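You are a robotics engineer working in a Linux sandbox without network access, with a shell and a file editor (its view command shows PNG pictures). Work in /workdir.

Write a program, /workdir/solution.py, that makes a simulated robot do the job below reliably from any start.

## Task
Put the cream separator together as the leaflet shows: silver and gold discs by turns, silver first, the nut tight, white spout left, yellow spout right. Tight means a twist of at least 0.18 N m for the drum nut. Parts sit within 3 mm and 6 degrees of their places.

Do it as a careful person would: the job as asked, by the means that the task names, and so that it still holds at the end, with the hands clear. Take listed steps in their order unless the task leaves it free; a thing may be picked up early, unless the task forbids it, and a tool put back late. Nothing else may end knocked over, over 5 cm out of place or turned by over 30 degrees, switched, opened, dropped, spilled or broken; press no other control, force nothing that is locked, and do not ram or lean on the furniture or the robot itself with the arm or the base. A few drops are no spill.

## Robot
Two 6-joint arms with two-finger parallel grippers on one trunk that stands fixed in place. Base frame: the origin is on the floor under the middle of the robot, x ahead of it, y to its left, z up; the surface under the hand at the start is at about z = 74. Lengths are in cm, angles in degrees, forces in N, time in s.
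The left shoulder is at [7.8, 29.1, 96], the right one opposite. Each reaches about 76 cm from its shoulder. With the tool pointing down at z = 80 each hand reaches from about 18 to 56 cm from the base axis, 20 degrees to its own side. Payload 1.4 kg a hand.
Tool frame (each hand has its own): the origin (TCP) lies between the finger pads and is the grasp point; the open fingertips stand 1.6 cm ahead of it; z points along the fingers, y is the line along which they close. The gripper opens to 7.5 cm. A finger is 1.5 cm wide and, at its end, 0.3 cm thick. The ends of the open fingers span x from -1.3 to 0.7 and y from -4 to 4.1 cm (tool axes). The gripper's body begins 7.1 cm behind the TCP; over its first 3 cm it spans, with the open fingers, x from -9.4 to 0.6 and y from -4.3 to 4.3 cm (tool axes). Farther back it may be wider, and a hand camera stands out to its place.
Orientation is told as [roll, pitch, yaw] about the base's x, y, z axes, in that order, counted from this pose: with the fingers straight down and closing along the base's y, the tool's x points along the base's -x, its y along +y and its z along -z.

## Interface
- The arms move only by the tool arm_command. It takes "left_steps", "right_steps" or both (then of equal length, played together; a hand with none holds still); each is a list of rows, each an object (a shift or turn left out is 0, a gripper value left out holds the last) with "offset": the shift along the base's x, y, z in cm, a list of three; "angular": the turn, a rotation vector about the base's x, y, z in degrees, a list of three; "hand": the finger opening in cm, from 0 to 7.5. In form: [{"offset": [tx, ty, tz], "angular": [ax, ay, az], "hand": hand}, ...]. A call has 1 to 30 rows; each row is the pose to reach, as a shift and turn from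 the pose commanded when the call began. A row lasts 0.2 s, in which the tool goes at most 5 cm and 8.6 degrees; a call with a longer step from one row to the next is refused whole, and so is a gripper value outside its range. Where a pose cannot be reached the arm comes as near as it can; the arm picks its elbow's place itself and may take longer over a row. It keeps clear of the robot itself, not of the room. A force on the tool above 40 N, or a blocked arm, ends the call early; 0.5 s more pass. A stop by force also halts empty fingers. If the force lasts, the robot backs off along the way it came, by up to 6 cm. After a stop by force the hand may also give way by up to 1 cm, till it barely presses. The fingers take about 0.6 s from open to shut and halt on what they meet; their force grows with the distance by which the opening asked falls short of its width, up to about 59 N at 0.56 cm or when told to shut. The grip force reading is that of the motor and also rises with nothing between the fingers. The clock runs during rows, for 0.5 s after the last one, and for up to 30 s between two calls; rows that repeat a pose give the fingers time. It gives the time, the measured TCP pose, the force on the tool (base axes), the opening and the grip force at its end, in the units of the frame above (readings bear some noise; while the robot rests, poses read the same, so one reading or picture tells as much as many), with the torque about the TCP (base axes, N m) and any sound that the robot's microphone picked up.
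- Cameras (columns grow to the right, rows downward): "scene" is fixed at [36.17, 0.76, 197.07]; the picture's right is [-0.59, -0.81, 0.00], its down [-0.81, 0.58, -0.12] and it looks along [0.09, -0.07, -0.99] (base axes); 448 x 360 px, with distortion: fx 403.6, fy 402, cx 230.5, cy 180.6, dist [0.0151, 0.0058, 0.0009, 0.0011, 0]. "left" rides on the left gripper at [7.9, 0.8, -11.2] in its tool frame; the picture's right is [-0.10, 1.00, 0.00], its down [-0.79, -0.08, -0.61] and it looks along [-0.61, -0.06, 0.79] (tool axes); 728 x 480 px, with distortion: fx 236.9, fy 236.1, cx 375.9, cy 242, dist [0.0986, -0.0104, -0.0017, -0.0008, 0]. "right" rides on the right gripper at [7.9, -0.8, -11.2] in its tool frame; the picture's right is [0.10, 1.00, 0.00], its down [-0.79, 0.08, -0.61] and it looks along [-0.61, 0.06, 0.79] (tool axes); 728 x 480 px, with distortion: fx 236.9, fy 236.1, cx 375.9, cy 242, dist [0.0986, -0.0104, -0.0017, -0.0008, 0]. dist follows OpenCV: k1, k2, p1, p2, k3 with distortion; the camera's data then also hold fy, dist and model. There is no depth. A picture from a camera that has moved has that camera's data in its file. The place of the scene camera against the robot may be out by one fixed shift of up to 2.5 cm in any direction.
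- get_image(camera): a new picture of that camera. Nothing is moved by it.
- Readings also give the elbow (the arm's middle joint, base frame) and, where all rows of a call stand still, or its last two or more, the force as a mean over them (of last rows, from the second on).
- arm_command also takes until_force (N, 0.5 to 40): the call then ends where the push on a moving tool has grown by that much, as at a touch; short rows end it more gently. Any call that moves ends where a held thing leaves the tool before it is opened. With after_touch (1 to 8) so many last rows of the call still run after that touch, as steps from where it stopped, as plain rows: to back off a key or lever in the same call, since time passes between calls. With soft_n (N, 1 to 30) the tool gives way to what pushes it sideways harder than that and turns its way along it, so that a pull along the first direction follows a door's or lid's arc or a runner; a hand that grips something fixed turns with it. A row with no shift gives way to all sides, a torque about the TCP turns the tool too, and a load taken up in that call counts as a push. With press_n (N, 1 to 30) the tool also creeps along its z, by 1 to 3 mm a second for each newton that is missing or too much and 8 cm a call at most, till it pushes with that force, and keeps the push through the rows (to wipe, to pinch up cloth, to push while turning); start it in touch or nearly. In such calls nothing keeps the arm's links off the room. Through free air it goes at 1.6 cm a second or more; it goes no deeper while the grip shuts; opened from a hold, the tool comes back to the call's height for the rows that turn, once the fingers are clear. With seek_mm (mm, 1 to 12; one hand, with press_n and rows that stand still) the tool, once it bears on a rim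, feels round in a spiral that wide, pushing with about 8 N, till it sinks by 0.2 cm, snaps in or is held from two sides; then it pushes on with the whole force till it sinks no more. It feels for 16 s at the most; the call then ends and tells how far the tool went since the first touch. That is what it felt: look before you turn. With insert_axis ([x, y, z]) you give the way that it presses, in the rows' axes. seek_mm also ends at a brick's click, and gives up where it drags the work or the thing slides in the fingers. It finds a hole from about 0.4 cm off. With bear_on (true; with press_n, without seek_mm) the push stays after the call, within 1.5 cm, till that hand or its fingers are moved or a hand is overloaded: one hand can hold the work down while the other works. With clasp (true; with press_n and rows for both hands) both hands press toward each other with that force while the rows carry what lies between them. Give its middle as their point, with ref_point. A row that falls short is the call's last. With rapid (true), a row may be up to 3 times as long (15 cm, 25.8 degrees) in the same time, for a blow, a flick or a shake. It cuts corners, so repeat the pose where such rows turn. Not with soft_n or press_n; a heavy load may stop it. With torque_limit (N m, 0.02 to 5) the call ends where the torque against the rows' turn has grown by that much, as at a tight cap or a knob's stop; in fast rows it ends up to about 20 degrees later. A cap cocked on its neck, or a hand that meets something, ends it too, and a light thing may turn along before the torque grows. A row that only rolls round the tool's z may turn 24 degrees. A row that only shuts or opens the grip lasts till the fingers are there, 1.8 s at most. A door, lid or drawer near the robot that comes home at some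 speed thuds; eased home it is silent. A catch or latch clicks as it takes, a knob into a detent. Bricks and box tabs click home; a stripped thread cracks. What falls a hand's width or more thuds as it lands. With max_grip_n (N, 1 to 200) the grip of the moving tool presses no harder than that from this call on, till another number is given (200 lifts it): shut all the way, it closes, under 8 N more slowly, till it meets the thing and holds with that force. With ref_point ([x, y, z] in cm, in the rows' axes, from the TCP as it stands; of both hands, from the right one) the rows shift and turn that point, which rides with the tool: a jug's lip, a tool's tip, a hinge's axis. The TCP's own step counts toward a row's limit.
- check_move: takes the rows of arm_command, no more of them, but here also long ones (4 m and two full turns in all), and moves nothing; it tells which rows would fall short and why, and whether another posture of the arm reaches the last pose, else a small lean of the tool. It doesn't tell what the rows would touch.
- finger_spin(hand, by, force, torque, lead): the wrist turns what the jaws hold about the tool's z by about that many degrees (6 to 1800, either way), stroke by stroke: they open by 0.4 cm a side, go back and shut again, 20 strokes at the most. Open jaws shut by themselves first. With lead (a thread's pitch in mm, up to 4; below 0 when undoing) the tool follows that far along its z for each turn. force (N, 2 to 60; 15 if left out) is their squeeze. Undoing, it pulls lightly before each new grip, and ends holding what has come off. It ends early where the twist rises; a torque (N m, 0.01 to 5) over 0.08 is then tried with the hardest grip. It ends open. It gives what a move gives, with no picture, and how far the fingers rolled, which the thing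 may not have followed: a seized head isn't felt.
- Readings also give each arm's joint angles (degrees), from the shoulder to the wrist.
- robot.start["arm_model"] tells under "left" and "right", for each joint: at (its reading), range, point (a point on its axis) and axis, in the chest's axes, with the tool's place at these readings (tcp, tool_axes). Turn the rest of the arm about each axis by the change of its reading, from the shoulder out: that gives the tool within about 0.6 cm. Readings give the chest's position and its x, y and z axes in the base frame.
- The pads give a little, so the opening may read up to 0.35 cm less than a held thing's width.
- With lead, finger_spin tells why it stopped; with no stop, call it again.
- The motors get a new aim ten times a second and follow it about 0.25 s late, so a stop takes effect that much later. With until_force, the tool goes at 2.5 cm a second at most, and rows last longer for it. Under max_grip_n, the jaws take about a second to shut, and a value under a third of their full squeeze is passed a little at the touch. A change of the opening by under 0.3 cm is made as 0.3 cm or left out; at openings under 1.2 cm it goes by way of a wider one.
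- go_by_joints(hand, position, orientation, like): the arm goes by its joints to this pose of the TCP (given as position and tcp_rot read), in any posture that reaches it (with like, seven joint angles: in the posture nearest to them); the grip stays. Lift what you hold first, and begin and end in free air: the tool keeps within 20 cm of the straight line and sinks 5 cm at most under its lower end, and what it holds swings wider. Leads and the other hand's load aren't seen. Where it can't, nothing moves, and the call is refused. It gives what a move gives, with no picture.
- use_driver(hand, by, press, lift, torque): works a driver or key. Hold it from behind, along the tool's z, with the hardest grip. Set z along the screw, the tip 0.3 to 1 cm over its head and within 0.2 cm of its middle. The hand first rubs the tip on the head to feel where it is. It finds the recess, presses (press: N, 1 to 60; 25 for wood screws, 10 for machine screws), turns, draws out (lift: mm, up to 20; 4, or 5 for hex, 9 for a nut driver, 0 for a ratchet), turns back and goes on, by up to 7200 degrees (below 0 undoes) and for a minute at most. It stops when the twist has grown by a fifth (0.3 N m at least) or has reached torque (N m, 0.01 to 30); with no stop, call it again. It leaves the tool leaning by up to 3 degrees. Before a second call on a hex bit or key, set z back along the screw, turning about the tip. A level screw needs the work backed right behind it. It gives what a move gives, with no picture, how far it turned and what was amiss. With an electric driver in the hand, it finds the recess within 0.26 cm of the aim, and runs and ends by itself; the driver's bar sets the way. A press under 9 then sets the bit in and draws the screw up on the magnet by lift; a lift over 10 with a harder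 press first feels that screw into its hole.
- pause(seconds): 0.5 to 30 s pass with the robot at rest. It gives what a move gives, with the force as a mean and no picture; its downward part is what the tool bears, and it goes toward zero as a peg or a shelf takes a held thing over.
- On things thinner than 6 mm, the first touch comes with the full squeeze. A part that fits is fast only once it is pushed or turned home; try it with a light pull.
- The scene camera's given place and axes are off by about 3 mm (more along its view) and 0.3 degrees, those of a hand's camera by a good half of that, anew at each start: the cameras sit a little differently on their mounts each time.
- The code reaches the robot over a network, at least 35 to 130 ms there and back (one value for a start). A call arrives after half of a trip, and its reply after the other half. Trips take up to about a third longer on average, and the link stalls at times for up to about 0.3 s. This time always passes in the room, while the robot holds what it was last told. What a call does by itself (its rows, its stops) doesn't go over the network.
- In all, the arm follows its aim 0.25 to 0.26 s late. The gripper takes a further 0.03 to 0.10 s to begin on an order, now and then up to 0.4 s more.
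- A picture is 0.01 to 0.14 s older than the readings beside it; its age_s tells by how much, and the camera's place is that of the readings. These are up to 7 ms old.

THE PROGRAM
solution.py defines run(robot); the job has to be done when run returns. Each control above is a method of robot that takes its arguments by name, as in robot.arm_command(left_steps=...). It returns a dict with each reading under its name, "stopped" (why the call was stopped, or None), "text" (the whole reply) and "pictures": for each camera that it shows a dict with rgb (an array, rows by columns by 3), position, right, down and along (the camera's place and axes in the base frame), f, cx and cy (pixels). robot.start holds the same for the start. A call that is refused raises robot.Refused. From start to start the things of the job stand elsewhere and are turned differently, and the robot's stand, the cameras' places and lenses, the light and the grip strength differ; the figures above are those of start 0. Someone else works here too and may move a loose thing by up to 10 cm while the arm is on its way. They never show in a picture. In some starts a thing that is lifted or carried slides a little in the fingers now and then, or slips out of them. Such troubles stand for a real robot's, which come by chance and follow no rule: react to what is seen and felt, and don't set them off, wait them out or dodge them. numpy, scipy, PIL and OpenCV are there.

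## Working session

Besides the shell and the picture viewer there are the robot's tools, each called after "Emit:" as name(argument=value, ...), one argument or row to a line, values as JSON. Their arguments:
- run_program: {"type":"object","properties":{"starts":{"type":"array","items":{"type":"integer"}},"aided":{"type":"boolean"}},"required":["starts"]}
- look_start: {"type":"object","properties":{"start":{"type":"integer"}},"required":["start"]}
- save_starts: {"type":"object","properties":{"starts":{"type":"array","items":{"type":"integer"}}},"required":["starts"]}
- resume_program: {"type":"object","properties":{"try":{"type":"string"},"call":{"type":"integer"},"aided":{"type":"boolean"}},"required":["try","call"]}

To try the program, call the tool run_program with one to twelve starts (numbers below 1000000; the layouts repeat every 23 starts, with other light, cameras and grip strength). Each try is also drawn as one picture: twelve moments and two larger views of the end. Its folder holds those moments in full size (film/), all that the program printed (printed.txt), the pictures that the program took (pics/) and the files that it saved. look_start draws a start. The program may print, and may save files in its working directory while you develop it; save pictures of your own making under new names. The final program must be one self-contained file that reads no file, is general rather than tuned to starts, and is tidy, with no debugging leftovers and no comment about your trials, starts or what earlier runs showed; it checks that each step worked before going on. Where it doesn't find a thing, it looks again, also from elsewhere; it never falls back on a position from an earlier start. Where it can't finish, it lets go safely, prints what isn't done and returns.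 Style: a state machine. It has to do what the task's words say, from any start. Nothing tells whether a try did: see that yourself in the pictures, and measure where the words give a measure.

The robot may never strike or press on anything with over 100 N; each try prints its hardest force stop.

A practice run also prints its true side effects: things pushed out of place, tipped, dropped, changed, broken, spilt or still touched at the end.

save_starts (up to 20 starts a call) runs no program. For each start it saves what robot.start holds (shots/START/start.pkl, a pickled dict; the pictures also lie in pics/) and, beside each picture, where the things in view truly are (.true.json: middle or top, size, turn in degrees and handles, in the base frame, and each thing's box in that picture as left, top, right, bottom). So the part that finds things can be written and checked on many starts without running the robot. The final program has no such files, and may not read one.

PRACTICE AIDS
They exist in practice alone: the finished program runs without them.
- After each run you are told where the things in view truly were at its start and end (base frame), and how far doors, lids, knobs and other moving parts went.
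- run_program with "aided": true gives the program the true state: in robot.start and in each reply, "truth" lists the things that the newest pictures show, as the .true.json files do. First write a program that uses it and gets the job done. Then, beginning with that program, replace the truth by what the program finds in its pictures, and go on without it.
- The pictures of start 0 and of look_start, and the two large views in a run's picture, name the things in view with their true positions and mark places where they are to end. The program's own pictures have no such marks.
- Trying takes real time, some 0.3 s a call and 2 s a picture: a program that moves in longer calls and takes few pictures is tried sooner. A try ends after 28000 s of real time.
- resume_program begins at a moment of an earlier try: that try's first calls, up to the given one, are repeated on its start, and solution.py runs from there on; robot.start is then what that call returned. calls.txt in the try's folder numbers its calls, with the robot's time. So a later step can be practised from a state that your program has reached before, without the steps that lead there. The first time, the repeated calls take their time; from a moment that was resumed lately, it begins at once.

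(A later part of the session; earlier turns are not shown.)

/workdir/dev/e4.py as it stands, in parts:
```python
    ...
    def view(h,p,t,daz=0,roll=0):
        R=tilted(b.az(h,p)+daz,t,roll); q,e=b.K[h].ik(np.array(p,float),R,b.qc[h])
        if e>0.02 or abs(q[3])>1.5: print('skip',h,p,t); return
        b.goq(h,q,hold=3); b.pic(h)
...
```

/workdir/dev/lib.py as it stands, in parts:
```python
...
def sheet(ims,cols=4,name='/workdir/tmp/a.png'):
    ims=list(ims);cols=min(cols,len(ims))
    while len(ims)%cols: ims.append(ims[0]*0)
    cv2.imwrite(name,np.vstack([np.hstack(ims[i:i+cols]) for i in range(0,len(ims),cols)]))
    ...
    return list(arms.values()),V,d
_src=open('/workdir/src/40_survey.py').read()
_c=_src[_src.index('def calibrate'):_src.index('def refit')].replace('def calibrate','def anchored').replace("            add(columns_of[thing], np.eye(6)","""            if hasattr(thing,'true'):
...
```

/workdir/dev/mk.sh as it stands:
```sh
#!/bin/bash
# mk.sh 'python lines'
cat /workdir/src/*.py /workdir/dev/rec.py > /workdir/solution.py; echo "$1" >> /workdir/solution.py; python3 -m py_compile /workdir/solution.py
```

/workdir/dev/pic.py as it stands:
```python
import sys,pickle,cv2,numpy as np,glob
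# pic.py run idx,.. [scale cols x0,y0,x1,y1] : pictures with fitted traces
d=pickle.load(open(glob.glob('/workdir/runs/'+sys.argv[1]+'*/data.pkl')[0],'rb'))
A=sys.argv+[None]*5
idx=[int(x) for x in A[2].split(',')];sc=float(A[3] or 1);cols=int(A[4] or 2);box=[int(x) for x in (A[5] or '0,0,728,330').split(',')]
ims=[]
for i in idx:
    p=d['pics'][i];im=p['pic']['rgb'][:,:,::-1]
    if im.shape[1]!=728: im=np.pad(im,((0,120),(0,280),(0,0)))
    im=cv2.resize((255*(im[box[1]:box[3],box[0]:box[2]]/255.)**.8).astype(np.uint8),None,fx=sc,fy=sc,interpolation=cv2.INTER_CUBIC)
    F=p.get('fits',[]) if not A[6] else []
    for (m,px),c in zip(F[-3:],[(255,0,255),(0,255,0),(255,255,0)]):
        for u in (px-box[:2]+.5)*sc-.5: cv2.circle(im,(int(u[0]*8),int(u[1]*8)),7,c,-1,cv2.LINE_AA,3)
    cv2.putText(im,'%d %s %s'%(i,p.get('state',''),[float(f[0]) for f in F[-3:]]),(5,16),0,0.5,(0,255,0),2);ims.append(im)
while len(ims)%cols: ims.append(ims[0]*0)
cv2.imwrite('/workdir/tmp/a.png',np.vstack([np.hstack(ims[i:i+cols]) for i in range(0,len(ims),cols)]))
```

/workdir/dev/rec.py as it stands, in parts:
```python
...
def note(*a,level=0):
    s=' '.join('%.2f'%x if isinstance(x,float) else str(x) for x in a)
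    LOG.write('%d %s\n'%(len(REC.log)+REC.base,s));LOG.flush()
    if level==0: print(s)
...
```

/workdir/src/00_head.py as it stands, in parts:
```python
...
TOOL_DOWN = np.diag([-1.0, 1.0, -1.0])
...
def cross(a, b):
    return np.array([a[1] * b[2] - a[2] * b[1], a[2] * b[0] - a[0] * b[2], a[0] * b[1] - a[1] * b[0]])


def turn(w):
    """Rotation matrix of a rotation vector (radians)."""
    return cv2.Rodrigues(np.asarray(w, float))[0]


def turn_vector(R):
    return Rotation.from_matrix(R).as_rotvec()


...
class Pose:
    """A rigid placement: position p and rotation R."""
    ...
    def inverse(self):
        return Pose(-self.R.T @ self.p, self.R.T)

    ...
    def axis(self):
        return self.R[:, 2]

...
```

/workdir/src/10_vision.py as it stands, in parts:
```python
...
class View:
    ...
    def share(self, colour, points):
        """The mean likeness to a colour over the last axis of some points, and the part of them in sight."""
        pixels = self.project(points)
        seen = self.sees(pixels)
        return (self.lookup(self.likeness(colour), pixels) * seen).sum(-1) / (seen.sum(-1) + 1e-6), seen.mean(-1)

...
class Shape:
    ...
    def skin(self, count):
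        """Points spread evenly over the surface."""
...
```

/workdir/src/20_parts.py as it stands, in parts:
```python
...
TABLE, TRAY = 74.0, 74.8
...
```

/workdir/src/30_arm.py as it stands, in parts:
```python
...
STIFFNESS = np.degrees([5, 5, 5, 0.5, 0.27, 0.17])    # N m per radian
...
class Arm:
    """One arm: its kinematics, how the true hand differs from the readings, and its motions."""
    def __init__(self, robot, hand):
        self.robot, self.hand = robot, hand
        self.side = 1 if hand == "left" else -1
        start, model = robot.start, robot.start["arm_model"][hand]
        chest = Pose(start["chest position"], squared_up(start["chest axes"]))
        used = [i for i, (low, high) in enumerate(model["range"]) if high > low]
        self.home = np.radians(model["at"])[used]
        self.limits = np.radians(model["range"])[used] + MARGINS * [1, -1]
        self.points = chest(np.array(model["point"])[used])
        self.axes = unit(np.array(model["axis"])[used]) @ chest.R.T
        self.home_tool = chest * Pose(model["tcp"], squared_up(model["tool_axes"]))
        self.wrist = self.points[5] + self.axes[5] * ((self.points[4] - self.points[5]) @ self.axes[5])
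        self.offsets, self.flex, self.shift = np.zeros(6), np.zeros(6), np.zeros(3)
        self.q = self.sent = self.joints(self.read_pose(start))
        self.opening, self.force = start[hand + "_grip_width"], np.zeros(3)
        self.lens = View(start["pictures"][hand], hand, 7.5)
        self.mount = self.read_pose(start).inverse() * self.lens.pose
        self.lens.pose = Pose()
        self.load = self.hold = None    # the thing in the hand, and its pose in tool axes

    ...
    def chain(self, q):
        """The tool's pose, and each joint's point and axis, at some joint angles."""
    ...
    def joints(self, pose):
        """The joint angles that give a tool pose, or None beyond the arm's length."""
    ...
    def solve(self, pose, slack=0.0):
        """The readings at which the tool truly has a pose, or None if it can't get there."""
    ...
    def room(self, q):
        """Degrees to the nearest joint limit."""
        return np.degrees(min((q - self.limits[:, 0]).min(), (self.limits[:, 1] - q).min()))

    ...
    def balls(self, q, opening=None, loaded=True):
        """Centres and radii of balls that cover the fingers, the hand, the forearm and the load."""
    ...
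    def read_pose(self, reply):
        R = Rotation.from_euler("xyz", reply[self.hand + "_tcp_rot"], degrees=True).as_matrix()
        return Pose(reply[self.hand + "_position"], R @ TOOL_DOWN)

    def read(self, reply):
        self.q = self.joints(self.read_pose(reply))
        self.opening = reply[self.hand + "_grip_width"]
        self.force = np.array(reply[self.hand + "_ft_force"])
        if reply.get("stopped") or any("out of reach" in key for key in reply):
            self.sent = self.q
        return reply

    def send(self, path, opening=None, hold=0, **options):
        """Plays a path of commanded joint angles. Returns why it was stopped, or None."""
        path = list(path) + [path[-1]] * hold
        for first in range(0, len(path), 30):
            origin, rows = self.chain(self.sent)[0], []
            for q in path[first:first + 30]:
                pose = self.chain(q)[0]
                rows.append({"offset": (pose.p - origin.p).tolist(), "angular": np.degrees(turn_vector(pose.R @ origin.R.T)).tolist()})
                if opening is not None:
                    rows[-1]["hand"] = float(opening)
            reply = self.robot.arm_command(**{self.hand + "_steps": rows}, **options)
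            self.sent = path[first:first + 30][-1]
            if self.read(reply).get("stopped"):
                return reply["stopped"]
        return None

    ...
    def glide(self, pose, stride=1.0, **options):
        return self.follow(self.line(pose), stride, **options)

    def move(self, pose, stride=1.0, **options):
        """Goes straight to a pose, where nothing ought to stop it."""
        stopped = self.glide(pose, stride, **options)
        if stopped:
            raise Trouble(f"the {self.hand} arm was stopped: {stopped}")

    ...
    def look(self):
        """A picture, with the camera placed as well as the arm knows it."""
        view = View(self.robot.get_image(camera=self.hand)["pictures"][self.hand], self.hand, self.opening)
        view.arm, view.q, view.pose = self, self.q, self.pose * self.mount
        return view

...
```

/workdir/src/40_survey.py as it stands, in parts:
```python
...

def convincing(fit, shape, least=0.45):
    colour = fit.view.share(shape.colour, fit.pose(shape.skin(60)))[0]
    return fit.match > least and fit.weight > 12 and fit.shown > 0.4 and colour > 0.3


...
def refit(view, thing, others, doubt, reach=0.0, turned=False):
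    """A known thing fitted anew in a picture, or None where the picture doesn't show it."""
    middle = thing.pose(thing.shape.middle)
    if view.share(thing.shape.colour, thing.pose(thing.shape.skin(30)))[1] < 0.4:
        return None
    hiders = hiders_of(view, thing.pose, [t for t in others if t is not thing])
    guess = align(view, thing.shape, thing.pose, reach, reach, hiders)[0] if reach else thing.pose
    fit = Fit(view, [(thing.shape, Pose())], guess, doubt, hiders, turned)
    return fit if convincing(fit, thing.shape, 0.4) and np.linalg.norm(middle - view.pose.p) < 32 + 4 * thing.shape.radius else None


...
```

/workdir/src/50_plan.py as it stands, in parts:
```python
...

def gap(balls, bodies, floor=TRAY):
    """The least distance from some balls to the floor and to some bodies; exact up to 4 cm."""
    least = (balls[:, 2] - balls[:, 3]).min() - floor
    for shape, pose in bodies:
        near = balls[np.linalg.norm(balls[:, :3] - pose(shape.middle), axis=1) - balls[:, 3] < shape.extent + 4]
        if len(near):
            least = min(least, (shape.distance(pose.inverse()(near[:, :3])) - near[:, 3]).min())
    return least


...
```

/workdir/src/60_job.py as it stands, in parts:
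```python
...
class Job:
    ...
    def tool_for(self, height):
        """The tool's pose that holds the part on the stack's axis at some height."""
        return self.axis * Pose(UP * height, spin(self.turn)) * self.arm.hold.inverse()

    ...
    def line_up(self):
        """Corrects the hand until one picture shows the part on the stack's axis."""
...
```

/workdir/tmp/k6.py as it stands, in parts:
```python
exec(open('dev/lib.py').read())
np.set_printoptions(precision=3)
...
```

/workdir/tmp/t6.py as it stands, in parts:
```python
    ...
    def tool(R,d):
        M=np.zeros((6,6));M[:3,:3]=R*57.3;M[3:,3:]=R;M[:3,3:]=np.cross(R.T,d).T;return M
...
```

```bash
cd /workdir; cat > tmp/k8.py <<'EOF'
exec(open('dev/lib.py').read())
import matplotlib
EOF
cat > tmp/k8.py <<'EOF'
exec(open('dev/lib.py').read())
out=pickle.load(open('runs/017_start0/cm.pkl','rb'));d=pickle.load(open('runs/014_start0/data.pkl','rb'))
class R: start=d['start']
a=Arm(R,'left');print(a.points)
bad=np.array(['short' in r for q,r in out]);print([r for q,r in out if 'short' in r][0])
C=[a.chain(q) for q,r in out];Q=np.degrees([q for q,r in out])
ims=[]
def plot(X,Y,t):
    im=np.full((330,380,3),255,np.uint8);x0,x1,y0,y1=X.min(),X.max(),Y.min(),Y.max()
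    for x,y,b in zip(X,Y,bad): cv2.circle(im,(int(10+360*(x-x0)/(x1-x0)),int(320-290*(y-y0)/(y1-y0))),2,(0,0,255) if b else (0,160,0),-1)
    cv2.putText(im,'%s x %.0f..%.0f y %.0f..%.0f'%(t,x0,x1,y0,y1),(4,16),0,0.45,(0,0,0),1);ims.append(im)
P4=np.array([c[1][3] for c in C]);P5=np.array([c[1][4] for c in C]);T=np.array([c[0].p for c in C]);B=np.array([c[0]((-4.4,0,-12)) for c in C])
plot(Q[:,1],Q[:,2],'J2 J3');plot(Q[:,3],Q[:,2],'J4 J3')
r=lambda P:np.hypot(P[:,0]-6,P[:,1]-30)
plot(r(P4),P4[:,2],'p4 r z');plot(r(P5),P5[:,2],'p5 r z');plot(P5[:,0],P5[:,1],'p5 x y');plot(r(B),B[:,2],'B r z')
sheet(ims,3)
EOF
OMP_NUM_THREADS=1 python3 tmp/k8.py
```

```text
[[  6.    30.01  91.91]
 [  7.77  29.08  96.  ]
 [ 11.99  26.88 121.97]
 [ 34.06  15.33 125.94]
 [ 37.62  13.46 118.58]
 [ 34.17  15.31 115.01]]
left hand would fall short: row 1 (row 1: the arm would meet the robot's body; short by 4.8 cm and 7.0 degrees; no clear posture reaches the last pose from here; it does with the tool turned by [-4.0, 12.0, -8.0] degrees about the base axes)
```

View /workdir/tmp/a.png

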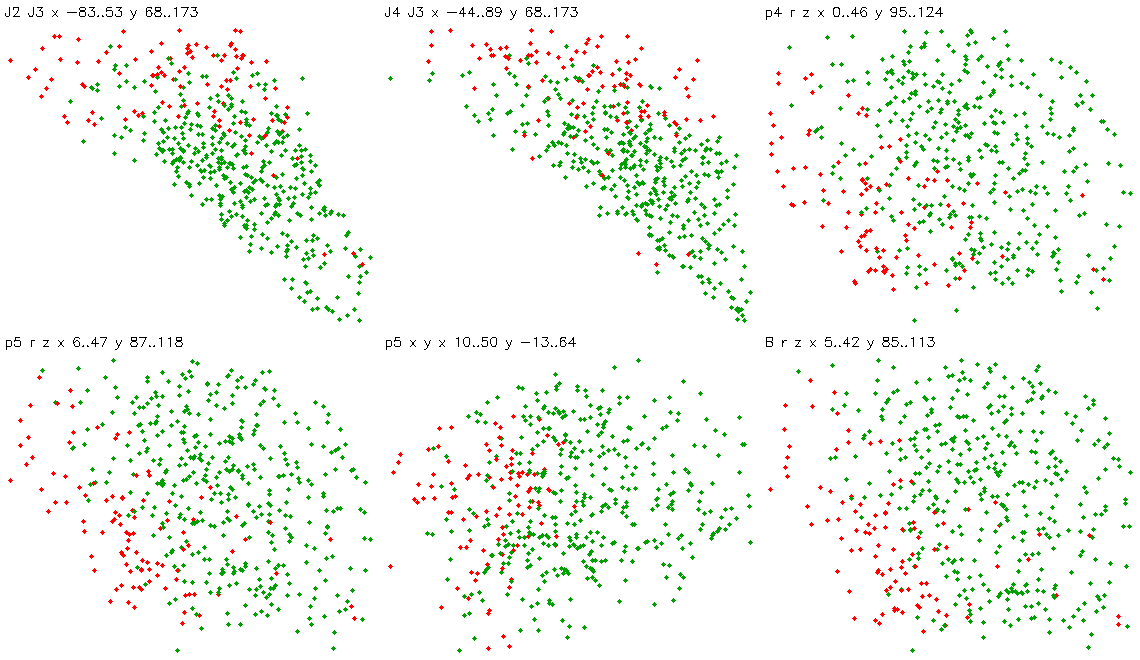

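```bash
cd /workdir; cat >> tmp/k8.py <<'EOF'
ims=[]
K=np.array([c[0]((8.6,0,-12.1)) for c in C])
plot(K[:,0],K[:,2],'cam x z');plot(K[:,0],K[:,1],'cam x y');plot(r(K),K[:,2],'cam r z')
m=(K[:,0]>19)&(r(K)>14)
for i in np.where(bad&m)[0]: print(Q[i],K[i],T[i],out[i][1][70:110])
sheet(ims,3)
EOF
OMP_NUM_THREADS=1 python3 tmp/k8.py | tail -n +8
```

```text
[-46.69  13.37 148.44  14.17  90.74  50.09] [22.8  33.37 87.67] [22.24 42.62 76.08] 's body; short by 1.2 cm and 4.0 degrees
[ 56.45  12.67 134.22  23.58  92.18 -24.73] [19.79 19.35 91.01] [22.56  9.51 80.24] 's body; short by 1.3 cm and 4.0 degrees
[ 72.79  13.11 134.98   5.61  97.85 -38.5 ] [20.67 11.83 89.92] [20.63 -0.39 81.5 ] 's body; short by 5.5 cm and 16.0 degree
[ 65.72  25.18 126.65   8.4   86.97 -36.  ] [22.75 10.83 85.98] [21.9  -1.12 77.21] 's body; short by 4.3 cm and 11.0 degree
[ 58.59   3.82 139.47  43.15  89.08 -48.24] [21.13 23.7  95.26] [17.75 16.55 82.69] 's body; short by 4.3 cm and 18.0 degree
[-39.5    4.43 163.85  -6.63  97.88  61.57] [23.04 30.17 84.84] [22.88 41.9  75.74] 's body; short by 2.3 cm and 9.0 degrees
[ 70.5   46.37  92.36  47.67  90.02 -40.39] [24.16  3.95 89.01] [20.63 -2.77 76.26] 's body; short by 6.6 cm and 17.0 degree
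```

View /workdir/tmp/a.png

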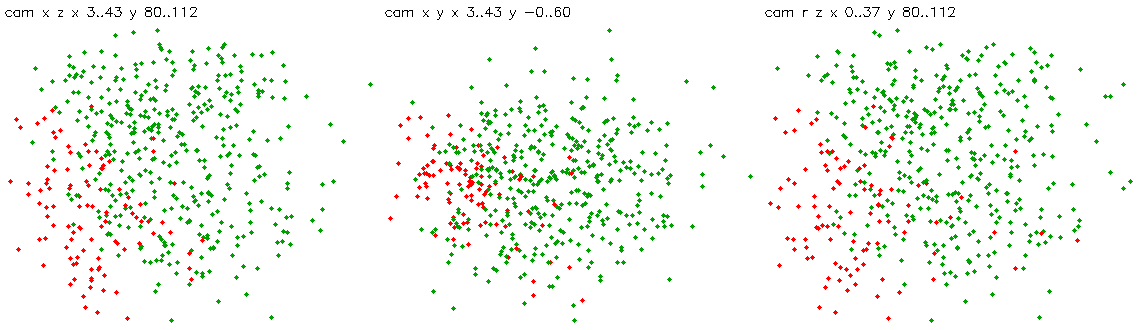

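```bash
cd /workdir; cat >> tmp/k8.py <<'EOF'
print('----')
a.opening=6.8
BL=[a.balls(q) for q,r_ in out]
from scipy.optimize import differential_evolution
A=np.array(BL)
def g(p,A=A):
    box=np.linalg.norm(np.maximum(np.stack([A[...,0]-p[0],abs(A[...,1])-p[1],A[...,2]-p[2]],-1),0),axis=-1)-A[...,3]
    cyl=np.linalg.norm(np.maximum(np.stack([np.hypot(A[...,0]-6,A[...,1]-30)-p[3],A[...,2]-p[4]],-1),0),axis=-1)-A[...,3]
    return np.minimum(box.min(1),cyl[:,:-6].min(1))
f=lambda p:np.sum(np.where(bad,1,1)/(1+np.exp(np.clip(np.where(bad,-1,1)*g(p)/0.4,-30,30))))
res=differential_evolution(f,[(10,26),(20,50),(75,100),(3,12),(90,108)],maxiter=40,seed=0,tol=1e-3);print(res.x,res.fun)
G=g(res.x);print('bad',np.sort(G[bad])[::-1][:12],'good',np.sort(G[~bad])[:12])
for i in np.where(bad&(G>0.5))[0]: print(Q[i],K[i],T[i],G[i],out[i][1][70:110])
EOF
OMP_NUM_THREADS=1 python3 tmp/k8.py | sed -n '/----/,$p'
```

```text
----
[ 16.17  44.46  84.71   4.96 100.  ] 24.380409801400525
bad [ 1.    0.52  0.5   0.39  0.35  0.02 -0.15 -0.15 -0.17 -0.2  -0.22 -0.22] good [-1.55 -1.36 -0.89 -0.63 -0.36 -0.25 -0.18 -0.15 -0.12 -0.12  0.18  0.25]
[ 42.73 -12.35 146.5   27.36  72.37  16.33] [ 9.79 19.9  95.02] [17.47 10.94 86.  ] 1.0038373562263474 's body; short by 1.1 cm and 2.0 degrees
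[-33.     7.34 134.89  61.69  88.21  34.09] [ 18.88  29.52 100.17] [17.76 34.08 86.09] 0.5164782886787321 's body; short by 1.9 cm and 7.0 degrees
```

```bash
cd /workdir; cat > tmp/k9.py <<'EOF'
exec(open('dev/lib.py').read())
d=pickle.load(open('runs/015_start0/data.pkl','rb'));d0=pickle.load(open('runs/014_start0/data.pkl','rb'))
class R: start=d0['start']
a=Arm(R,'left');h='left';cmd=a.read_pose(d0['start'])
for i,(n,k,r) in enumerate(d0['log'][:303]+d['log'][:26]):
    if n=='arm_command' and k.get(h+'_steps'):
        row=k[h+'_steps'][-1];cmd=Pose(cmd.p+row['offset'],turn(np.radians(row['angular']))@cmd.R)
        q=a.joints(a.read_pose(r));c=a.joints(cmd);tool,pts,ax=a.chain(q)
        t=np.c_[np.cross(ax,tool.p-pts)/100,ax]@np.r_[r[h+'_ft_force'],r[h+'_torque']]
        aim=a.chain(q-t/STIFFNESS)[0]
        if i>295: print(i+1,'lag',np.degrees(q-c),'t/K',np.degrees(t/STIFFNESS),'noise',aim.p-cmd.p,np.degrees(turn_vector(aim.R@cmd.R.T)))
EOF
OMP_NUM_THREADS=1 python3 tmp/k9.py
```

```text
297 lag [ 0.08 -0.32  0.05  0.9  -0.11  0.54] t/K [ 0.   -0.02  0.03  0.27 -0.02  0.25] noise [-0.13 -0.15  0.11] [-0.29  0.26  0.16]
298 lag [-0.02 -0.18 -0.14  0.44 -0.08  0.35] t/K [ 0.06 -0.03  0.07  0.59 -0.59  0.14] noise [0.19 0.26 0.16] [ 0.57 -0.32  0.44]
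299 lag [ 0.17  0.5  -0.33 -0.49 -0.06  0.09] t/K [ 0.03  0.17  0.16  0.5  -0.32  0.14] noise [0.63 0.25 0.08] [ 0.67 -0.97 -0.11]
300 lag [ 0.03  0.31  0.08 -0.8  -0.07  0.05] t/K [ 0.05  0.02 -0.04 -0.44 -0.46  0.07] noise [-0.06  0.11 -0.17] [0.33 0.19 0.12]
302 lag [-0.01  0.04 -0.23 -0.62 -0.42 -0.33] t/K [-0.04  0.2   0.25  1.64  0.33 -0.35] noise [ 0.56 -0.93  0.67] [-2.55 -1.52 -0.35]
303 lag [ 0.02 -0.92  1.52 -1.06 -0.2  -0.2 ] t/K [ 0.04 -0.06 -0.03  0.04 -0.33 -0.03] noise [ 0.02  0.1  -0.01] [-0.2  -0.38 -0.09]
304 lag [-0.   -0.88  1.51 -1.08 -0.21 -0.21] t/K [ 0.08 -0.06 -0.04 -0.11 -0.41  0.16] noise [ 0.05  0.19 -0.03] [ 0.01 -0.39 -0.21]
305 lag [-0.   -0.68  1.11 -0.89 -0.21 -0.21] t/K [ 0.03 -0.03 -0.02 -0.06 -0.28  0.07] noise [0.03 0.07 0.01] [-0.16 -0.33 -0.21]
306 lag [-0.03 -0.52  1.1  -0.64 -0.22 -0.24] t/K [ 0.01 -0.07 -0.08 -0.51  0.07  0.02] noise [-0.24  0.26 -0.21] [ 0.35  0.53 -0.29]
307 lag [-0.03 -0.37  0.8  -0.49 -0.22 -0.24] t/K [-0.07 -0.05 -0.07 -0.48  0.32 -0.19] noise [-0.33  0.12 -0.18] [ 0.12  0.73 -0.26]
308 lag [-0.04 -0.2   0.47 -0.32 -0.22 -0.25] t/K [ 0.01 -0.01 -0.03 -0.35 -0.17  0.08] noise [-0.08  0.18 -0.09] [ 0.3   0.18 -0.28]
309 lag [ 0.02 -0.05  0.29 -0.1  -0.2  -0.2 ] t/K [ 0.01 -0.06 -0.13 -1.17  0.04 -0.28] noise [-0.45  0.42 -0.28] [ 1.02  1.15 -0.01]
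310 lag [-0.07  0.14  0.27  0.13 -0.22 -0.28] t/K [ 0.02 -0.09 -0.15 -1.2  -0.13 -0.07] noise [-0.4   0.6  -0.46] [ 1.53  1.27 -0.13]
311 lag [-0.04  0.29  0.17  0.28 -0.21 -0.25] t/K [-0.01 -0.12 -0.19 -1.51  0.07  0.15] noise [-0.59  0.68 -0.59] [ 1.9   1.74 -0.44]
312 lag [-0.04  0.32  0.06  0.36 -0.21 -0.25] t/K [ 0.03 -0.08 -0.19 -1.76 -0.27 -0.01] noise [-0.56  0.84 -0.54] [ 2.24  1.66 -0.14]
313 lag [-0.03  0.31  0.06  0.38 -0.21 -0.24] t/K [ 0.05 -0.08 -0.18 -1.56 -0.34  0.08] noise [-0.47  0.79 -0.52] [ 2.14  1.45 -0.19]
314 lag [-0.04  0.38 -0.13  0.49 -0.21 -0.25] t/K [ 0.08 -0.08 -0.19 -1.7  -0.58  0.12] noise [-0.43  0.9  -0.5 ] [ 2.41  1.36 -0.13]
315 lag [-0.04  0.38 -0.13  0.49 -0.21 -0.25] t/K [ 0.03 -0.09 -0.21 -1.8  -0.27 -0.02] noise [-0.57  0.85 -0.52] [ 2.3   1.71 -0.14]
316 lag [-0.04  0.2   0.23  0.32 -0.21 -0.25] t/K [ 0.05  0.   -0.13 -1.59 -0.27  0.04] noise [-0.51  0.81 -0.42] [ 2.01  1.45 -0.18]
317 lag [-0.05  0.05  0.58  0.13 -0.19 -0.17] t/K [ 0.01  0.06  0.   -0.39 -0.19  0.09] noise [-0.21  0.38 -0.29] [ 0.89  0.62 -0.18]
318 lag [-0.01 -0.15  0.83 -0.13 -0.21 -0.23] t/K [-0.03  0.06  0.09  0.68  0.05  0.11] noise [ 0.01 -0.1  -0.14] [-0.31 -0.07 -0.41]
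319 lag [-0.06 -0.25  0.62 -0.23 -0.22 -0.27] t/K [ 0.03  0.08  0.1   0.69 -0.16 -0.12] noise [ 0.19 -0.11  0.06] [-0.56 -0.45 -0.07]
320 lag [-0.06 -0.59  1.26 -0.63 -0.23 -0.27] t/K [-0.02  0.02  0.05  0.45  0.1  -0.22] noise [-0.02 -0.06 -0.04] [-0.55 -0.07 -0.11]
321 lag [-0.06 -0.45  0.58 -0.59 -0.23 -0.26] t/K [ 0.03  0.06  0.14  1.32 -0.15 -0.24] noise [ 0.46 -0.47  0.32] [-1.58 -1.2   0.05]
322 lag [-0.06 -0.75  1.18 -0.98 -0.2  -0.17] t/K [ 0.    0.09  0.21  1.99  0.02 -0.01] noise [ 0.58 -0.72  0.4 ] [-2.3  -1.68 -0.17]
323 lag [-0.   -0.69  1.03 -1.1  -0.21 -0.21] t/K [-0.    0.1   0.19  1.63  0.15 -0.32] noise [ 0.45 -0.74  0.41] [-2.32 -1.38 -0.02]
324 lag [ 0.06 -0.52  0.68 -0.91 -0.09 -0.15] t/K [ 0.03  0.08  0.15  1.26 -0.38  0.07] noise [ 0.52 -0.53  0.37] [-1.52 -1.68 -0.15]
325 lag [-0.03 -0.62  0.8  -0.93 -0.22 -0.23] t/K [ 0.07  0.16  0.21  1.53 -0.58  0.15] noise [ 0.7  -0.52  0.52] [-1.76 -2.03 -0.14]
326 lag [ 0.01 -0.39  0.43 -0.69 -0.21 -0.2 ] t/K [-0.01 -0.03 -0.05 -0.39  0.05 -0.01] noise [-0.08 -0.03  0.07] [-0.25  0.03 -0.28]
327 lag [-0.   -0.08 -0.12 -0.26 -0.18 -0.12] t/K [ 0.03  0.09  0.15  1.18 -0.22  0.1 ] noise [ 0.49 -0.51  0.36] [-1.38 -1.26 -0.16]
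328 lag [-0.01 -0.05  0.33 -0.14 -0.18 -0.13] t/K [-0.01 -0.05 -0.09 -0.82  0.06 -0.27] noise [-0.34  0.29 -0.25] [0.69 0.91 0.07]
329 lag [ 0.01  0.2  -0.15  0.09 -0.17 -0.11] t/K [-0.02 -0.02 -0.    0.08  0.11 -0.1 ] noise [-0.05 -0.1  -0.12] [-0.09  0.27 -0.13]
```

```bash
cd /workdir; python3 - <<'EOF'
p='src/50_plan.py';s=open(p).read()
s=s.replace('''def gap(balls, bodies, floor=TRAY):
    """The least distance from some balls to the floor and to some bodies; exact up to 4 cm."""
    least = (balls[:, 2] - balls[:, 3]).min() - floor
''','''def gap(balls, bodies, floor=TRAY):
    """The least distance from some balls to the floor, the robot's trunk and shoulders, and some bodies; exact up to 4 cm."""
    x, y, z, r = balls.T
    trunk = np.hypot(np.maximum(x - 17.2, 0), np.maximum(z - 85.7, 0))
    shoulder = np.hypot(np.maximum(np.hypot(x - 6, abs(y) - 30) - 6, 0), np.maximum(z - 101, 0))
    least = (np.minimum(np.minimum(trunk, shoulder), z - floor) - r).min()
''')
open(p,'w').write(s)
p='src/30_arm.py';s=open(p).read()
a=s.index("    def read(self");b=s.index("    def send(")
s=s[:a]+'''    def read(self, reply):
        """Takes in a reply. Returns why its call ended short, or None."""
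        self.q = self.joints(self.read_pose(reply))
        self.opening = reply[self.hand + "_grip_width"]
        self.force = np.array(reply[self.hand + "_ft_force"])
        stopped = reply.get("stopped") or next((key for key in reply if "out of reach" in key), None)
        if stopped:
            self.sent, self.adrift = self.q, True
        return stopped

    def take_up(self):
        """In free air: gives the pose outright, so that it is known again from where the rows count."""
        pose = self.chain(self.q)[0]
        angles = Rotation.from_matrix(pose.R @ TOOL_DOWN).as_euler("xyz", degrees=True)
        self.sent, self.adrift = self.q, False
        self.read(self.robot.go_by_joints(hand=self.hand, position=pose.p.tolist(), orientation=angles.tolist(),
                                          like=np.insert(np.degrees(self.q), 2, 0).tolist()))

'''+s[b:]
s=s.replace('''            if self.read(reply).get("stopped"):
                return reply["stopped"]
''','''            if stopped := self.read(reply):
                return stopped
''')
s=s.replace("        self.opening, self.force = start","        self.adrift = False     # whether the commanded pose is in doubt\n        self.opening, self.force = start")
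open(p,'w').write(s)
EOF
ls runs/016_start0/ck_* | tr '\n' ' '
dev/mk.sh 'RESUME=("016_start0",520)
def HOOK(j):
    for a in j.arms: a.adrift=False
    j.state=j.choose
    a=j.left;q=a.q.copy();a.take_up();note("take up",np.degrees(a.q-q),REC.log[-1][2]["text"][:80],REC.log[-1][2].keys())
STOP=lambda j: len(j.stack)==14 and j.state.__name__=="choose"'
```

```text
runs/016_start0/ck_359.pkl runs/016_start0/ck_369.pkl runs/016_start0/ck_370.pkl runs/016_start0/ck_374.pkl runs/016_start0/ck_380.pkl runs/016_start0/ck_383.pkl runs/016_start0/ck_384.pkl runs/016_start0/ck_394.pkl runs/016_start0/ck_396.pkl runs/016_start0/ck_400.pkl runs/016_start0/ck_407.pkl runs/016_start0/ck_410.pkl runs/016_start0/ck_411.pkl runs/016_start0/ck_422.pkl runs/016_start0/ck_424.pkl runs/016_start0/ck_430.pkl runs/016_start0/ck_436.pkl runs/016_start0/ck_439.pkl runs/016_start0/ck_440.pkl runs/016_start0/ck_450.pkl runs/016_start0/ck_452.pkl runs/016_start0/ck_459.pkl runs/016_start0/ck_464.pkl runs/016_start0/ck_467.pkl runs/016_start0/ck_468.pkl runs/016_start0/ck_478.pkl runs/016_start0/ck_480.pkl runs/016_start0/ck_484.pkl runs/016_start0/ck_490.pkl runs/016_start0/ck_493.pkl runs/016_start0/ck_494.pkl runs/016_start0/ck_504.pkl runs/016_start0/ck_505.pkl runs/016_start0/ck_511.pkl runs/016_start0/ck_516.pkl runs/016_start0/ck_519.pkl runs/016_start0/ck_520.pkl runs/016_start0/ck_528.pkl 
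```

Emit:
resume_program(
  try="016_start0",
  call=520,
  aided=true,
)

```text
start 0: the program ran to its end; ended at 827 s after 65 calls; force stops 0; side effects: none; picture: runs/018_start0/film.png
truly, at the start (base frame, cm): cream separator stand middle [55.5, -7.3, 79.9], turned -55.0 degrees; drum foot middle [42.2, 14.5, 79.6], turned -104.0 degrees; silver cone disc middle [45.4, 33.7, 76.9], turned -89.0 degrees; gold cone disc middle [36.5, 42.2, 76.9], turned -89.0 degrees; silver cone disc middle [62.6, 14.8, 76.9], turned -89.0 degrees; gold cone disc middle [54.1, 33.9, 76.9], turned -89.0 degrees; silver cone disc middle [53.9, 42.6, 76.9], turned -89.0 degrees; gold cone disc middle [45.6, 25.0, 76.9], turned -89.0 degrees; silver cone disc middle [62.4, 23.8, 76.9], turned -89.0 degrees; gold cone disc middle [45.2, 42.4, 76.9], turned -89.0 degrees; silver cone disc middle [54.3, 25.2, 76.9], turned -89.0 degrees; blue neck disc middle [31.0, 21.7, 76.0], turned -44.0 degrees; drum hood middle [53.1, 13.4, 78.4], turned 119.0 degrees; white milk spout middle [39.6, -48.8, 77.6], turned -90.0 degrees; yellow cream spout middle [51.7, -32.0, 77.1], turned -90.0 degrees; float chamber middle [70.2, -30.7, 76.8], turned -22.0 degrees
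truly, at the end (base frame, cm): cream separator stand middle [39.9, -8.3, 79.9], turned -91.0 degrees; drum foot middle [36.8, -8.2, 88.8], turned -91.0 degrees; drum hood middle [36.9, -8.3, 88.6], turned 87.0 degrees; white milk spout middle [39.6, -48.8, 77.6], turned -90.0 degrees; yellow cream spout middle [51.7, -32.0, 77.1], turned -90.0 degrees; float chamber middle [70.2, -30.7, 76.8], turned -22.0 degrees; red float middle [40.6, -26.7, 76.1], turned -116.0 degrees; milk tank middle [58.8, -57.0, 79.0], turned -45.0 degrees; milk stopper middle [40.2, -34.6, 80.2], turned -90.0 degrees; drum nut middle [36.0, 36.2, 75.5], turned -110.0 degrees; disc drying board middle [49.3, 28.0, 76.1], turned -89.0 degrees; spout drying board middle [53.2, -40.7, 75.6], turned -90.0 degrees
take up [-0.03  0.24 -0.2   0.45 -0.14 -0.02] time: 742.6
left_position: [35.09, -6.02, 94.08]
left_tcp_rot: [0.7, -30.4, -49. dict_keys(['stopped', 'text', 'time', 'left_position', 'left_tcp_rot', 'left_ft_force', 'left_torque', 'left_grip_width', 'left_gripper_force', 'left_joint angles', 'left_elbow', 'right_position', 'right_tcp_rot', 'right_ft_force', 'right_torque', 'right_grip_width', 'right_gripper_force', 'right_joint angles', 'right_elbow', 'chest position', 'chest axes', 'truth'])
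pick neck left [31.23 21.89 74.78] tilt 20.00
lowered neck [-0.16  0.06 14.84] seat 14.65
placed neck [-0.09  0.17 15.01] lean 0.3 yaw 30 m 0.60
pick hood left [53.24 13.52 74.73] tilt 20.00
lowered hood [-0.16  0.09 11.26] seat 10.96
placed hood [-0.09  0.12 11.29] lean 1.0 yaw -30 m 0.71
pick nut left [36.07 36.48 74.79] tilt 20.00
pick: the nut isn't where it was
calls 65 pics 13 cpu 5
```

```bash
cd /workdir; tail -42 runs/018_start0/log.txt; python3 dev/pic.py 018_start0 8,10,11,12 1.3 2 150,0,600,330
```

```text
545   low 14.50 [-0.16  0.06 14.84] [ 0.4 -0.6  7. ]
545 lowered neck [-0.16  0.06 14.84] seat 14.65
545 STATE let_go 11 pic 5
548 STATE check 12 pic 5
549   stack [-0.08 -0.2  -0.13] lean 0.4 m 0.57 w 306 [0.02 0.03 0.05]
549 placed neck [-0.09  0.17 15.01] lean 0.3 yaw 30 m 0.60
549 STATE choose 12 pic 6
549 pick hood left [53.24 13.52 74.73] tilt 20.00
549 STATE pick 12 pic 6
552   seen hood [-0.21 -0.11  0.01] m 0.72 lean 0.5
554   seen hood [ 0.05  0.1  -0.03] m 0.70 lean 0.6
555   at grip [-0.02 -0.04 -0.01] None
556   width 6.57
559   in hand [0.05 0.02 0.02] [ 0.13  0.25 -0.05] m 0.65 w 146 [0.03 0.02 0.02 0.2  0.27 1.99]
559 STATE carry 12 pic 9
560 STATE line_up 12 pic 9
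561   in hand [ 0.03 -0.01 -0.02] [ 0.08  0.06 -0.03] m 0.74 w 146 [0.02 0.03 0.02 0.24 0.21 1.99]
561   stack [ 0.06  0.17 -0.33] lean 0.4 m 0.53 w 310 [0.03 0.04 0.05]
561   lined [-0.25 -0.23  0.01] lean 0.91
565   in hand [ 0.01  0.   -0.  ] [-0.02  0.07  0.01] m 0.73 w 146 [0.02 0.03 0.02 0.24 0.21 1.99]
565   stack [-0.09 -0.07 -0.23] lean 0.5 m 0.53 w 312 [0.04 0.04 0.04]
565   lined [ 0.13 -0.11 -0.02] lean 0.45
568 STATE lower 12 pic 11
569   low 19.30 [-0.23  0.2  19.15] [ 1.5 -1.6 -0.4]
570   low 18.10 [-0.25  0.13 17.85] [ 2.4 -1.2 -0.7]
571   low 16.90 [-0.19  0.2  16.57] [ 2.9 -1.4 -0.4]
572   low 15.70 [-0.21  0.26 15.45] [ 1.5 -1.7 -1.1]
573   low 14.50 [-0.22  0.25 14.26] [ 1.5 -2.1 -0.3]
574   low 13.30 [-0.16  0.2  13.26] [ 2.2 -0.9 -0.2]
575   low 12.10 [-0.23  0.21 12.05] [-0.7  0.9 -0.9]
576   low 11.70 [-0.16  0.2  11.61] [ 0.  -0.3 -1.7]
577   low 11.30 [-0.14  0.04 11.46] [ 1.1 -0.1 -0.3]
578   low 10.90 [-0.16  0.09 11.26] [1.2 1.  9. ]
578 lowered hood [-0.16  0.09 11.26] seat 10.96
578 STATE let_go 12 pic 11
581 STATE check 13 pic 11
582   stack [-0.13 -0.21 -0.04] lean 0.4 m 0.53 w 314 [0.02 0.02 0.04]
582 placed hood [-0.09  0.12 11.29] lean 1.0 yaw -30 m 0.71
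582 STATE choose 13 pic 12
582 pick nut left [36.07 36.48 74.79] tilt 20.00
582 STATE pick 13 pic 12
585 STATE recover 13 pic 13
```

View /workdir/tmp/a.png

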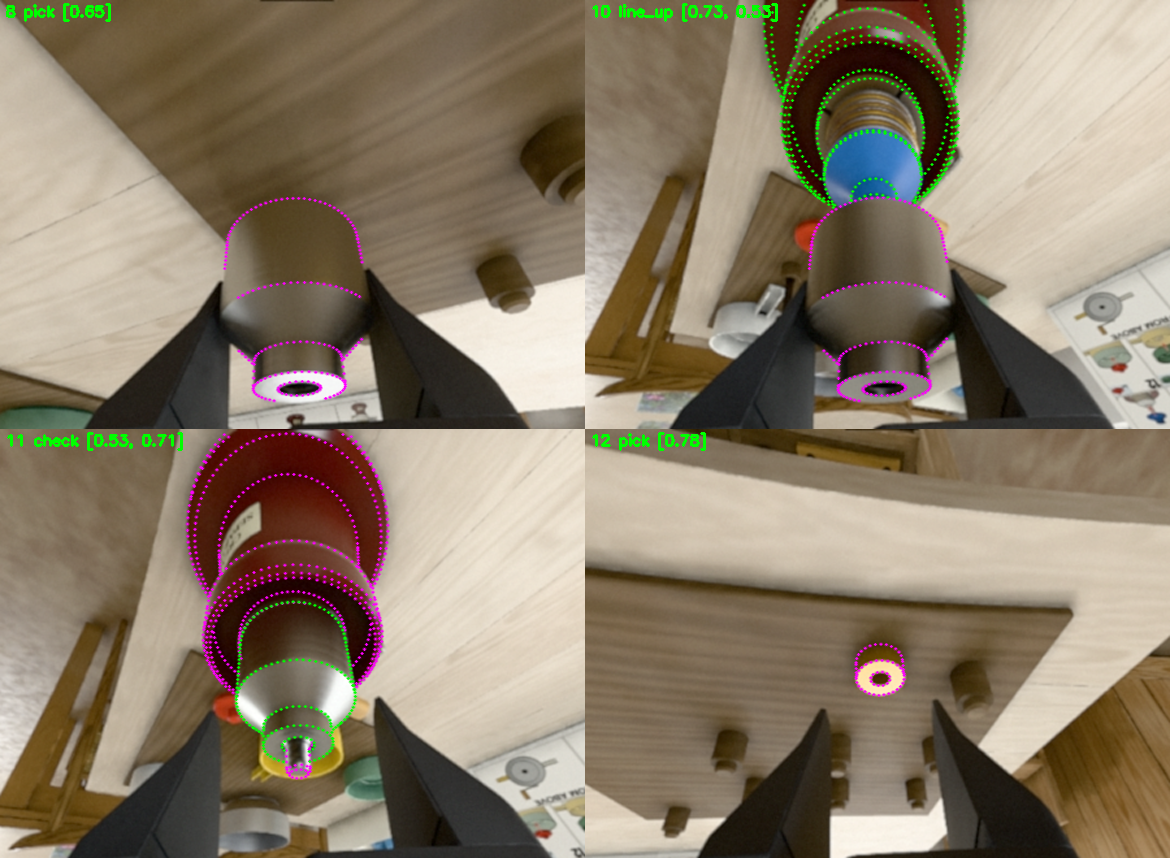

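```bash
cd /workdir; python3 - <<'EOF'
p='src/40_survey.py';s=open(p).read()
s=s.replace('''def convincing(fit, shape, least=0.45):
    colour = fit.view.share(shape.colour, fit.pose(shape.skin(60)))[0]
    return fit.match > least and fit.weight > 12 and fit.shown > 0.4 and colour > 0.3
''','''def convincing(fit, shape, least=0.45, beyond_doubt=1.0):
    colour = fit.view.share(shape.colour, fit.pose(shape.skin(60)))[0]
    return fit.match > least and fit.weight > 12 and fit.shown > 0.4 and (colour > 0.3 or fit.match > beyond_doubt)
''').replace("convincing(fit, thing.shape, 0.4)","convincing(fit, thing.shape, 0.4, 0.6)")
open(p,'w').write(s)
EOF
dev/mk.sh 'RESUME=("018_start0",582)
def HOOK(j):
    j.state=j.choose
STOP=lambda j: len(j.stack)==14 and j.state.__name__=="choose"'
```

```text
(no output)
```

Emit:
resume_program(
  try="018_start0",
  call=582,
  aided=true,
)

```text
start 0: the program ran to its end; ended at 857 s after 27 calls; force stops 0; side effects: sep nut on the floor; picture: runs/019_start0/film.png
truly, at the start (base frame, cm): cream separator stand middle [55.5, -7.3, 79.9], turned -55.0 degrees; drum foot middle [42.2, 14.5, 79.6], turned -104.0 degrees; silver cone disc middle [45.4, 33.7, 76.9], turned -89.0 degrees; gold cone disc middle [36.5, 42.2, 76.9], turned -89.0 degrees; silver cone disc middle [62.6, 14.8, 76.9], turned -89.0 degrees; gold cone disc middle [54.1, 33.9, 76.9], turned -89.0 degrees; silver cone disc middle [53.9, 42.6, 76.9], turned -89.0 degrees; gold cone disc middle [45.6, 25.0, 76.9], turned -89.0 degrees; silver cone disc middle [62.4, 23.8, 76.9], turned -89.0 degrees; gold cone disc middle [45.2, 42.4, 76.9], turned -89.0 degrees; silver cone disc middle [54.3, 25.2, 76.9], turned -89.0 degrees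; blue neck disc middle [31.0, 21.7, 76.0], turned -44.0 degrees; drum hood middle [53.1, 13.4, 78.4], turned 119.0 degrees; white milk spout middle [39.6, -48.8, 77.6], turned -90.0 degrees; yellow cream spout middle [51.7, -32.0, 77.1], turned -90.0 degrees; float chamber middle [70.2, -30.7, 76.8], turned -22.0 degrees
truly, at the end (base frame, cm): cream separator stand middle [39.9, -8.3, 79.9], turned -91.0 degrees; drum foot middle [36.8, -8.2, 88.8], turned -91.0 degrees; drum hood middle [36.9, -8.3, 88.6], turned 87.0 degrees; white milk spout middle [39.6, -48.8, 77.6], turned -90.0 degrees; yellow cream spout middle [51.7, -32.0, 77.1], turned -90.0 degrees; float chamber middle [70.2, -30.7, 76.8], turned -22.0 degrees; red float middle [40.6, -26.7, 76.1], turned -116.0 degrees; milk tank middle [58.8, -57.0, 79.0], turned -45.0 degrees; milk stopper middle [40.2, -34.6, 80.2], turned -90.0 degrees; spout drying board middle [53.2, -40.7, 75.6], turned -90.0 degrees
pick nut left [36.07 36.48 74.79] tilt 20.00
lowered nut [-0.09  0.11 19.5 ] seat 19.40
placed nut [-0.01 -0.03 19.66] lean 1.5 yaw -60 m 0.28
calls 27 pics 6 cpu 2
```

```bash
cd /workdir; tail -22 runs/019_start0/log.txt; python3 dev/pic.py 019_start0 2,3,4,5 2.2 2 250,80,500,300
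```

```text
588   at grip [-0.22  0.03  0.03] None
589   width 2.91
592   in hand [ 0.15  0.02 -0.02] [ 0.02  0.59 -0.01] m 0.80 w 38 [0.14 0.05 0.09 1.53 0.88 1.99]
592 STATE carry 13 pic 3
594 STATE line_up 13 pic 3
595   in hand [ 0.03  0.   -0.02] [-0.08  1.04  0.03] m 0.73 w 39 [0.09 0.11 0.09 1.13 1.26 1.99]
595   stack [-0.08  0.33 -0.15] lean 0.3 m 0.69 w 216 [0.04 0.04 0.05]
595   lined [-0.04 -0.36  0.13] lean 1.08
599   in hand [ 0.    0.01 -0.01] [-0.21 -0.05  0.08] m 0.77 w 40 [0.09 0.11 0.09 1.17 1.32 1.99]
599   stack [ 0.   -0.09 -0.06] lean 0.4 m 0.71 w 205 [0.04 0.05 0.05]
599   lined [-0.19  0.1  -0.24] lean 0.76
601 STATE lower 13 pic 5
602   low 20.10 [-0.12  0.08 20.04] [ 1.4 -3.   0.1]
603   low 19.70 [-0.14  0.12 19.78] [ 1.2 -2.1  3.9]
604   low 19.30 [-0.14  0.09 19.71] [ 0.2 -1.9  5.8]
605   low 18.90 [-0.09  0.11 19.5 ] [-4.   4.4 11.8]
605 lowered nut [-0.09  0.11 19.5 ] seat 19.40
605 STATE let_go 13 pic 5
608 STATE check 14 pic 5
609   stack [-0.22 -0.15 -0.02] lean 0.3 m 0.68 w 168 [0.05 0.05 0.07]
609 placed nut [-0.01 -0.03 19.66] lean 1.5 yaw -60 m 0.28
609 STATE choose 14 pic 6
```

View /workdir/tmp/a.png

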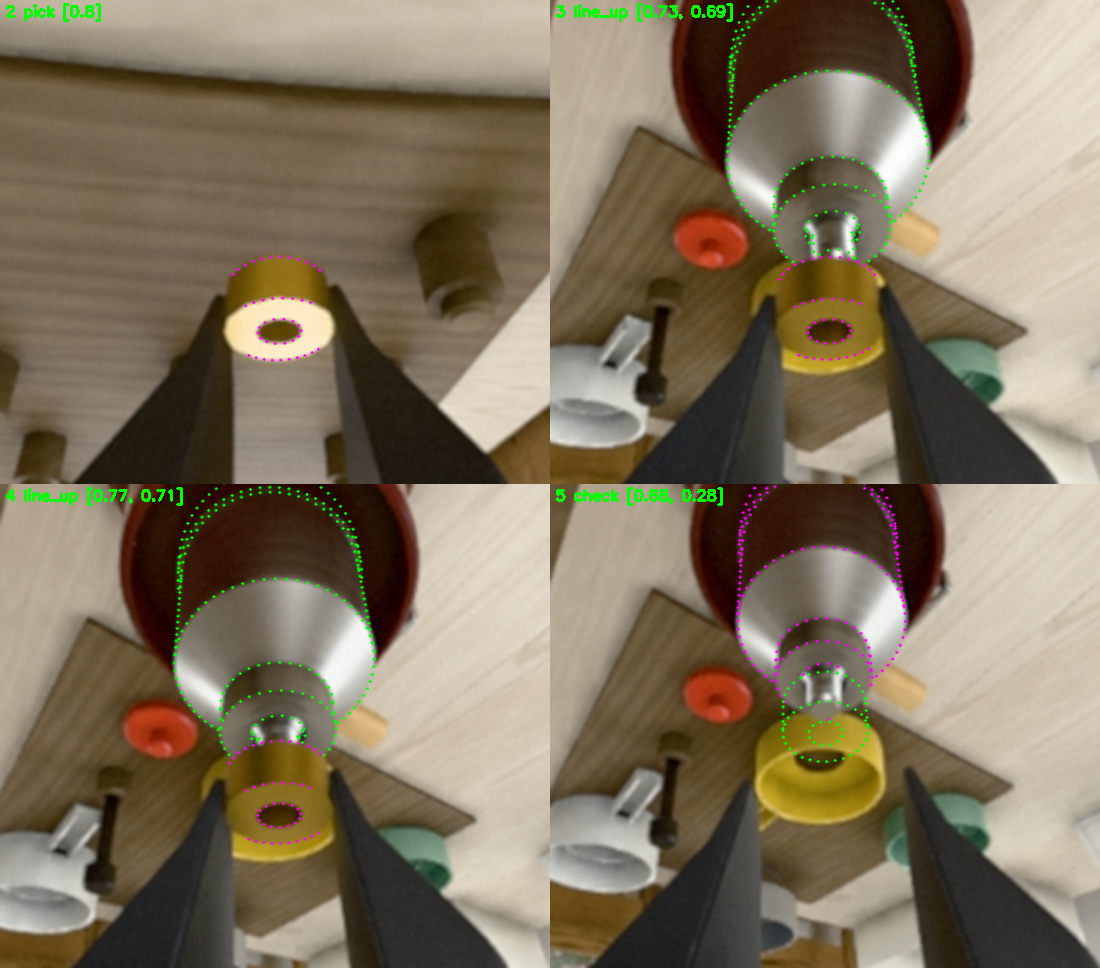

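```bash
cd /workdir; cat > tmp/h3.py <<'EOF'
RESUME=("019_start0",601)
def tn():
    t=[t for t in REC.robot_truth() if 'nut' in t['name']]
    return t and (np.round(t[0]['centre'],2),t[0]['yaw'])
def HOOK(j):
    a=j.arm;step=j.step
    def tr():
        v=a.look();T=REC.pics[-1]['truth'];T=T['things'] if isinstance(T,dict) else T
        return [(t['name'][5:],t['centre'],t['yaw']) for t in T if 'nut' in t['name'] or 'foot' in t['name']]
    def st():
        t0=j.turn;ok=[]
        for d in range(-120,121,5):
            j.turn=t0+d
            if a.solve(j.tool_for(20.5)) is not None and a.room(a.solve(j.tool_for(20.5)))>0: ok.append(d)
        note('range',ok[0],ok[-1],t0)
        hi,lo=ok[-1]-5,ok[0]+5
        for d in np.linspace(0,hi,4)[1:]:
            j.turn=t0+d;a.move(j.tool_for(20.7),1.5)
        j.line_up();note('t',tr())
        for h in (20.1,19.7,19.4,19.1):
            a.move(j.tool_for(h),0.5);note('low',h,(j.axis.inverse()*a.pose)(a.hold.p),a.force)
            if a.force[2]>4.5: break
        note('t',tr())
        for d in np.linspace(hi,lo,9)[1:]:
            j.turn=t0+d;a.move(j.tool_for(h),1.0);note('turn',d,(j.axis.inverse()*a.pose)(a.hold.p),a.force,REC.last['left_torque'],[k for k in REC.last if 'sound' in k or 'hear' in k]);note('t',tr())
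        for h in (19.5,19.9,20.3):
            s=a.glide(j.tool_for(h),0.5);note('pull',h,(j.axis.inverse()*a.pose)(a.hold.p),a.force,s)
        note('t',tr())
    j.state=st
EOF
dev/mk.sh "$(cat tmp/h3.py)"
```

```text
(no output)
```

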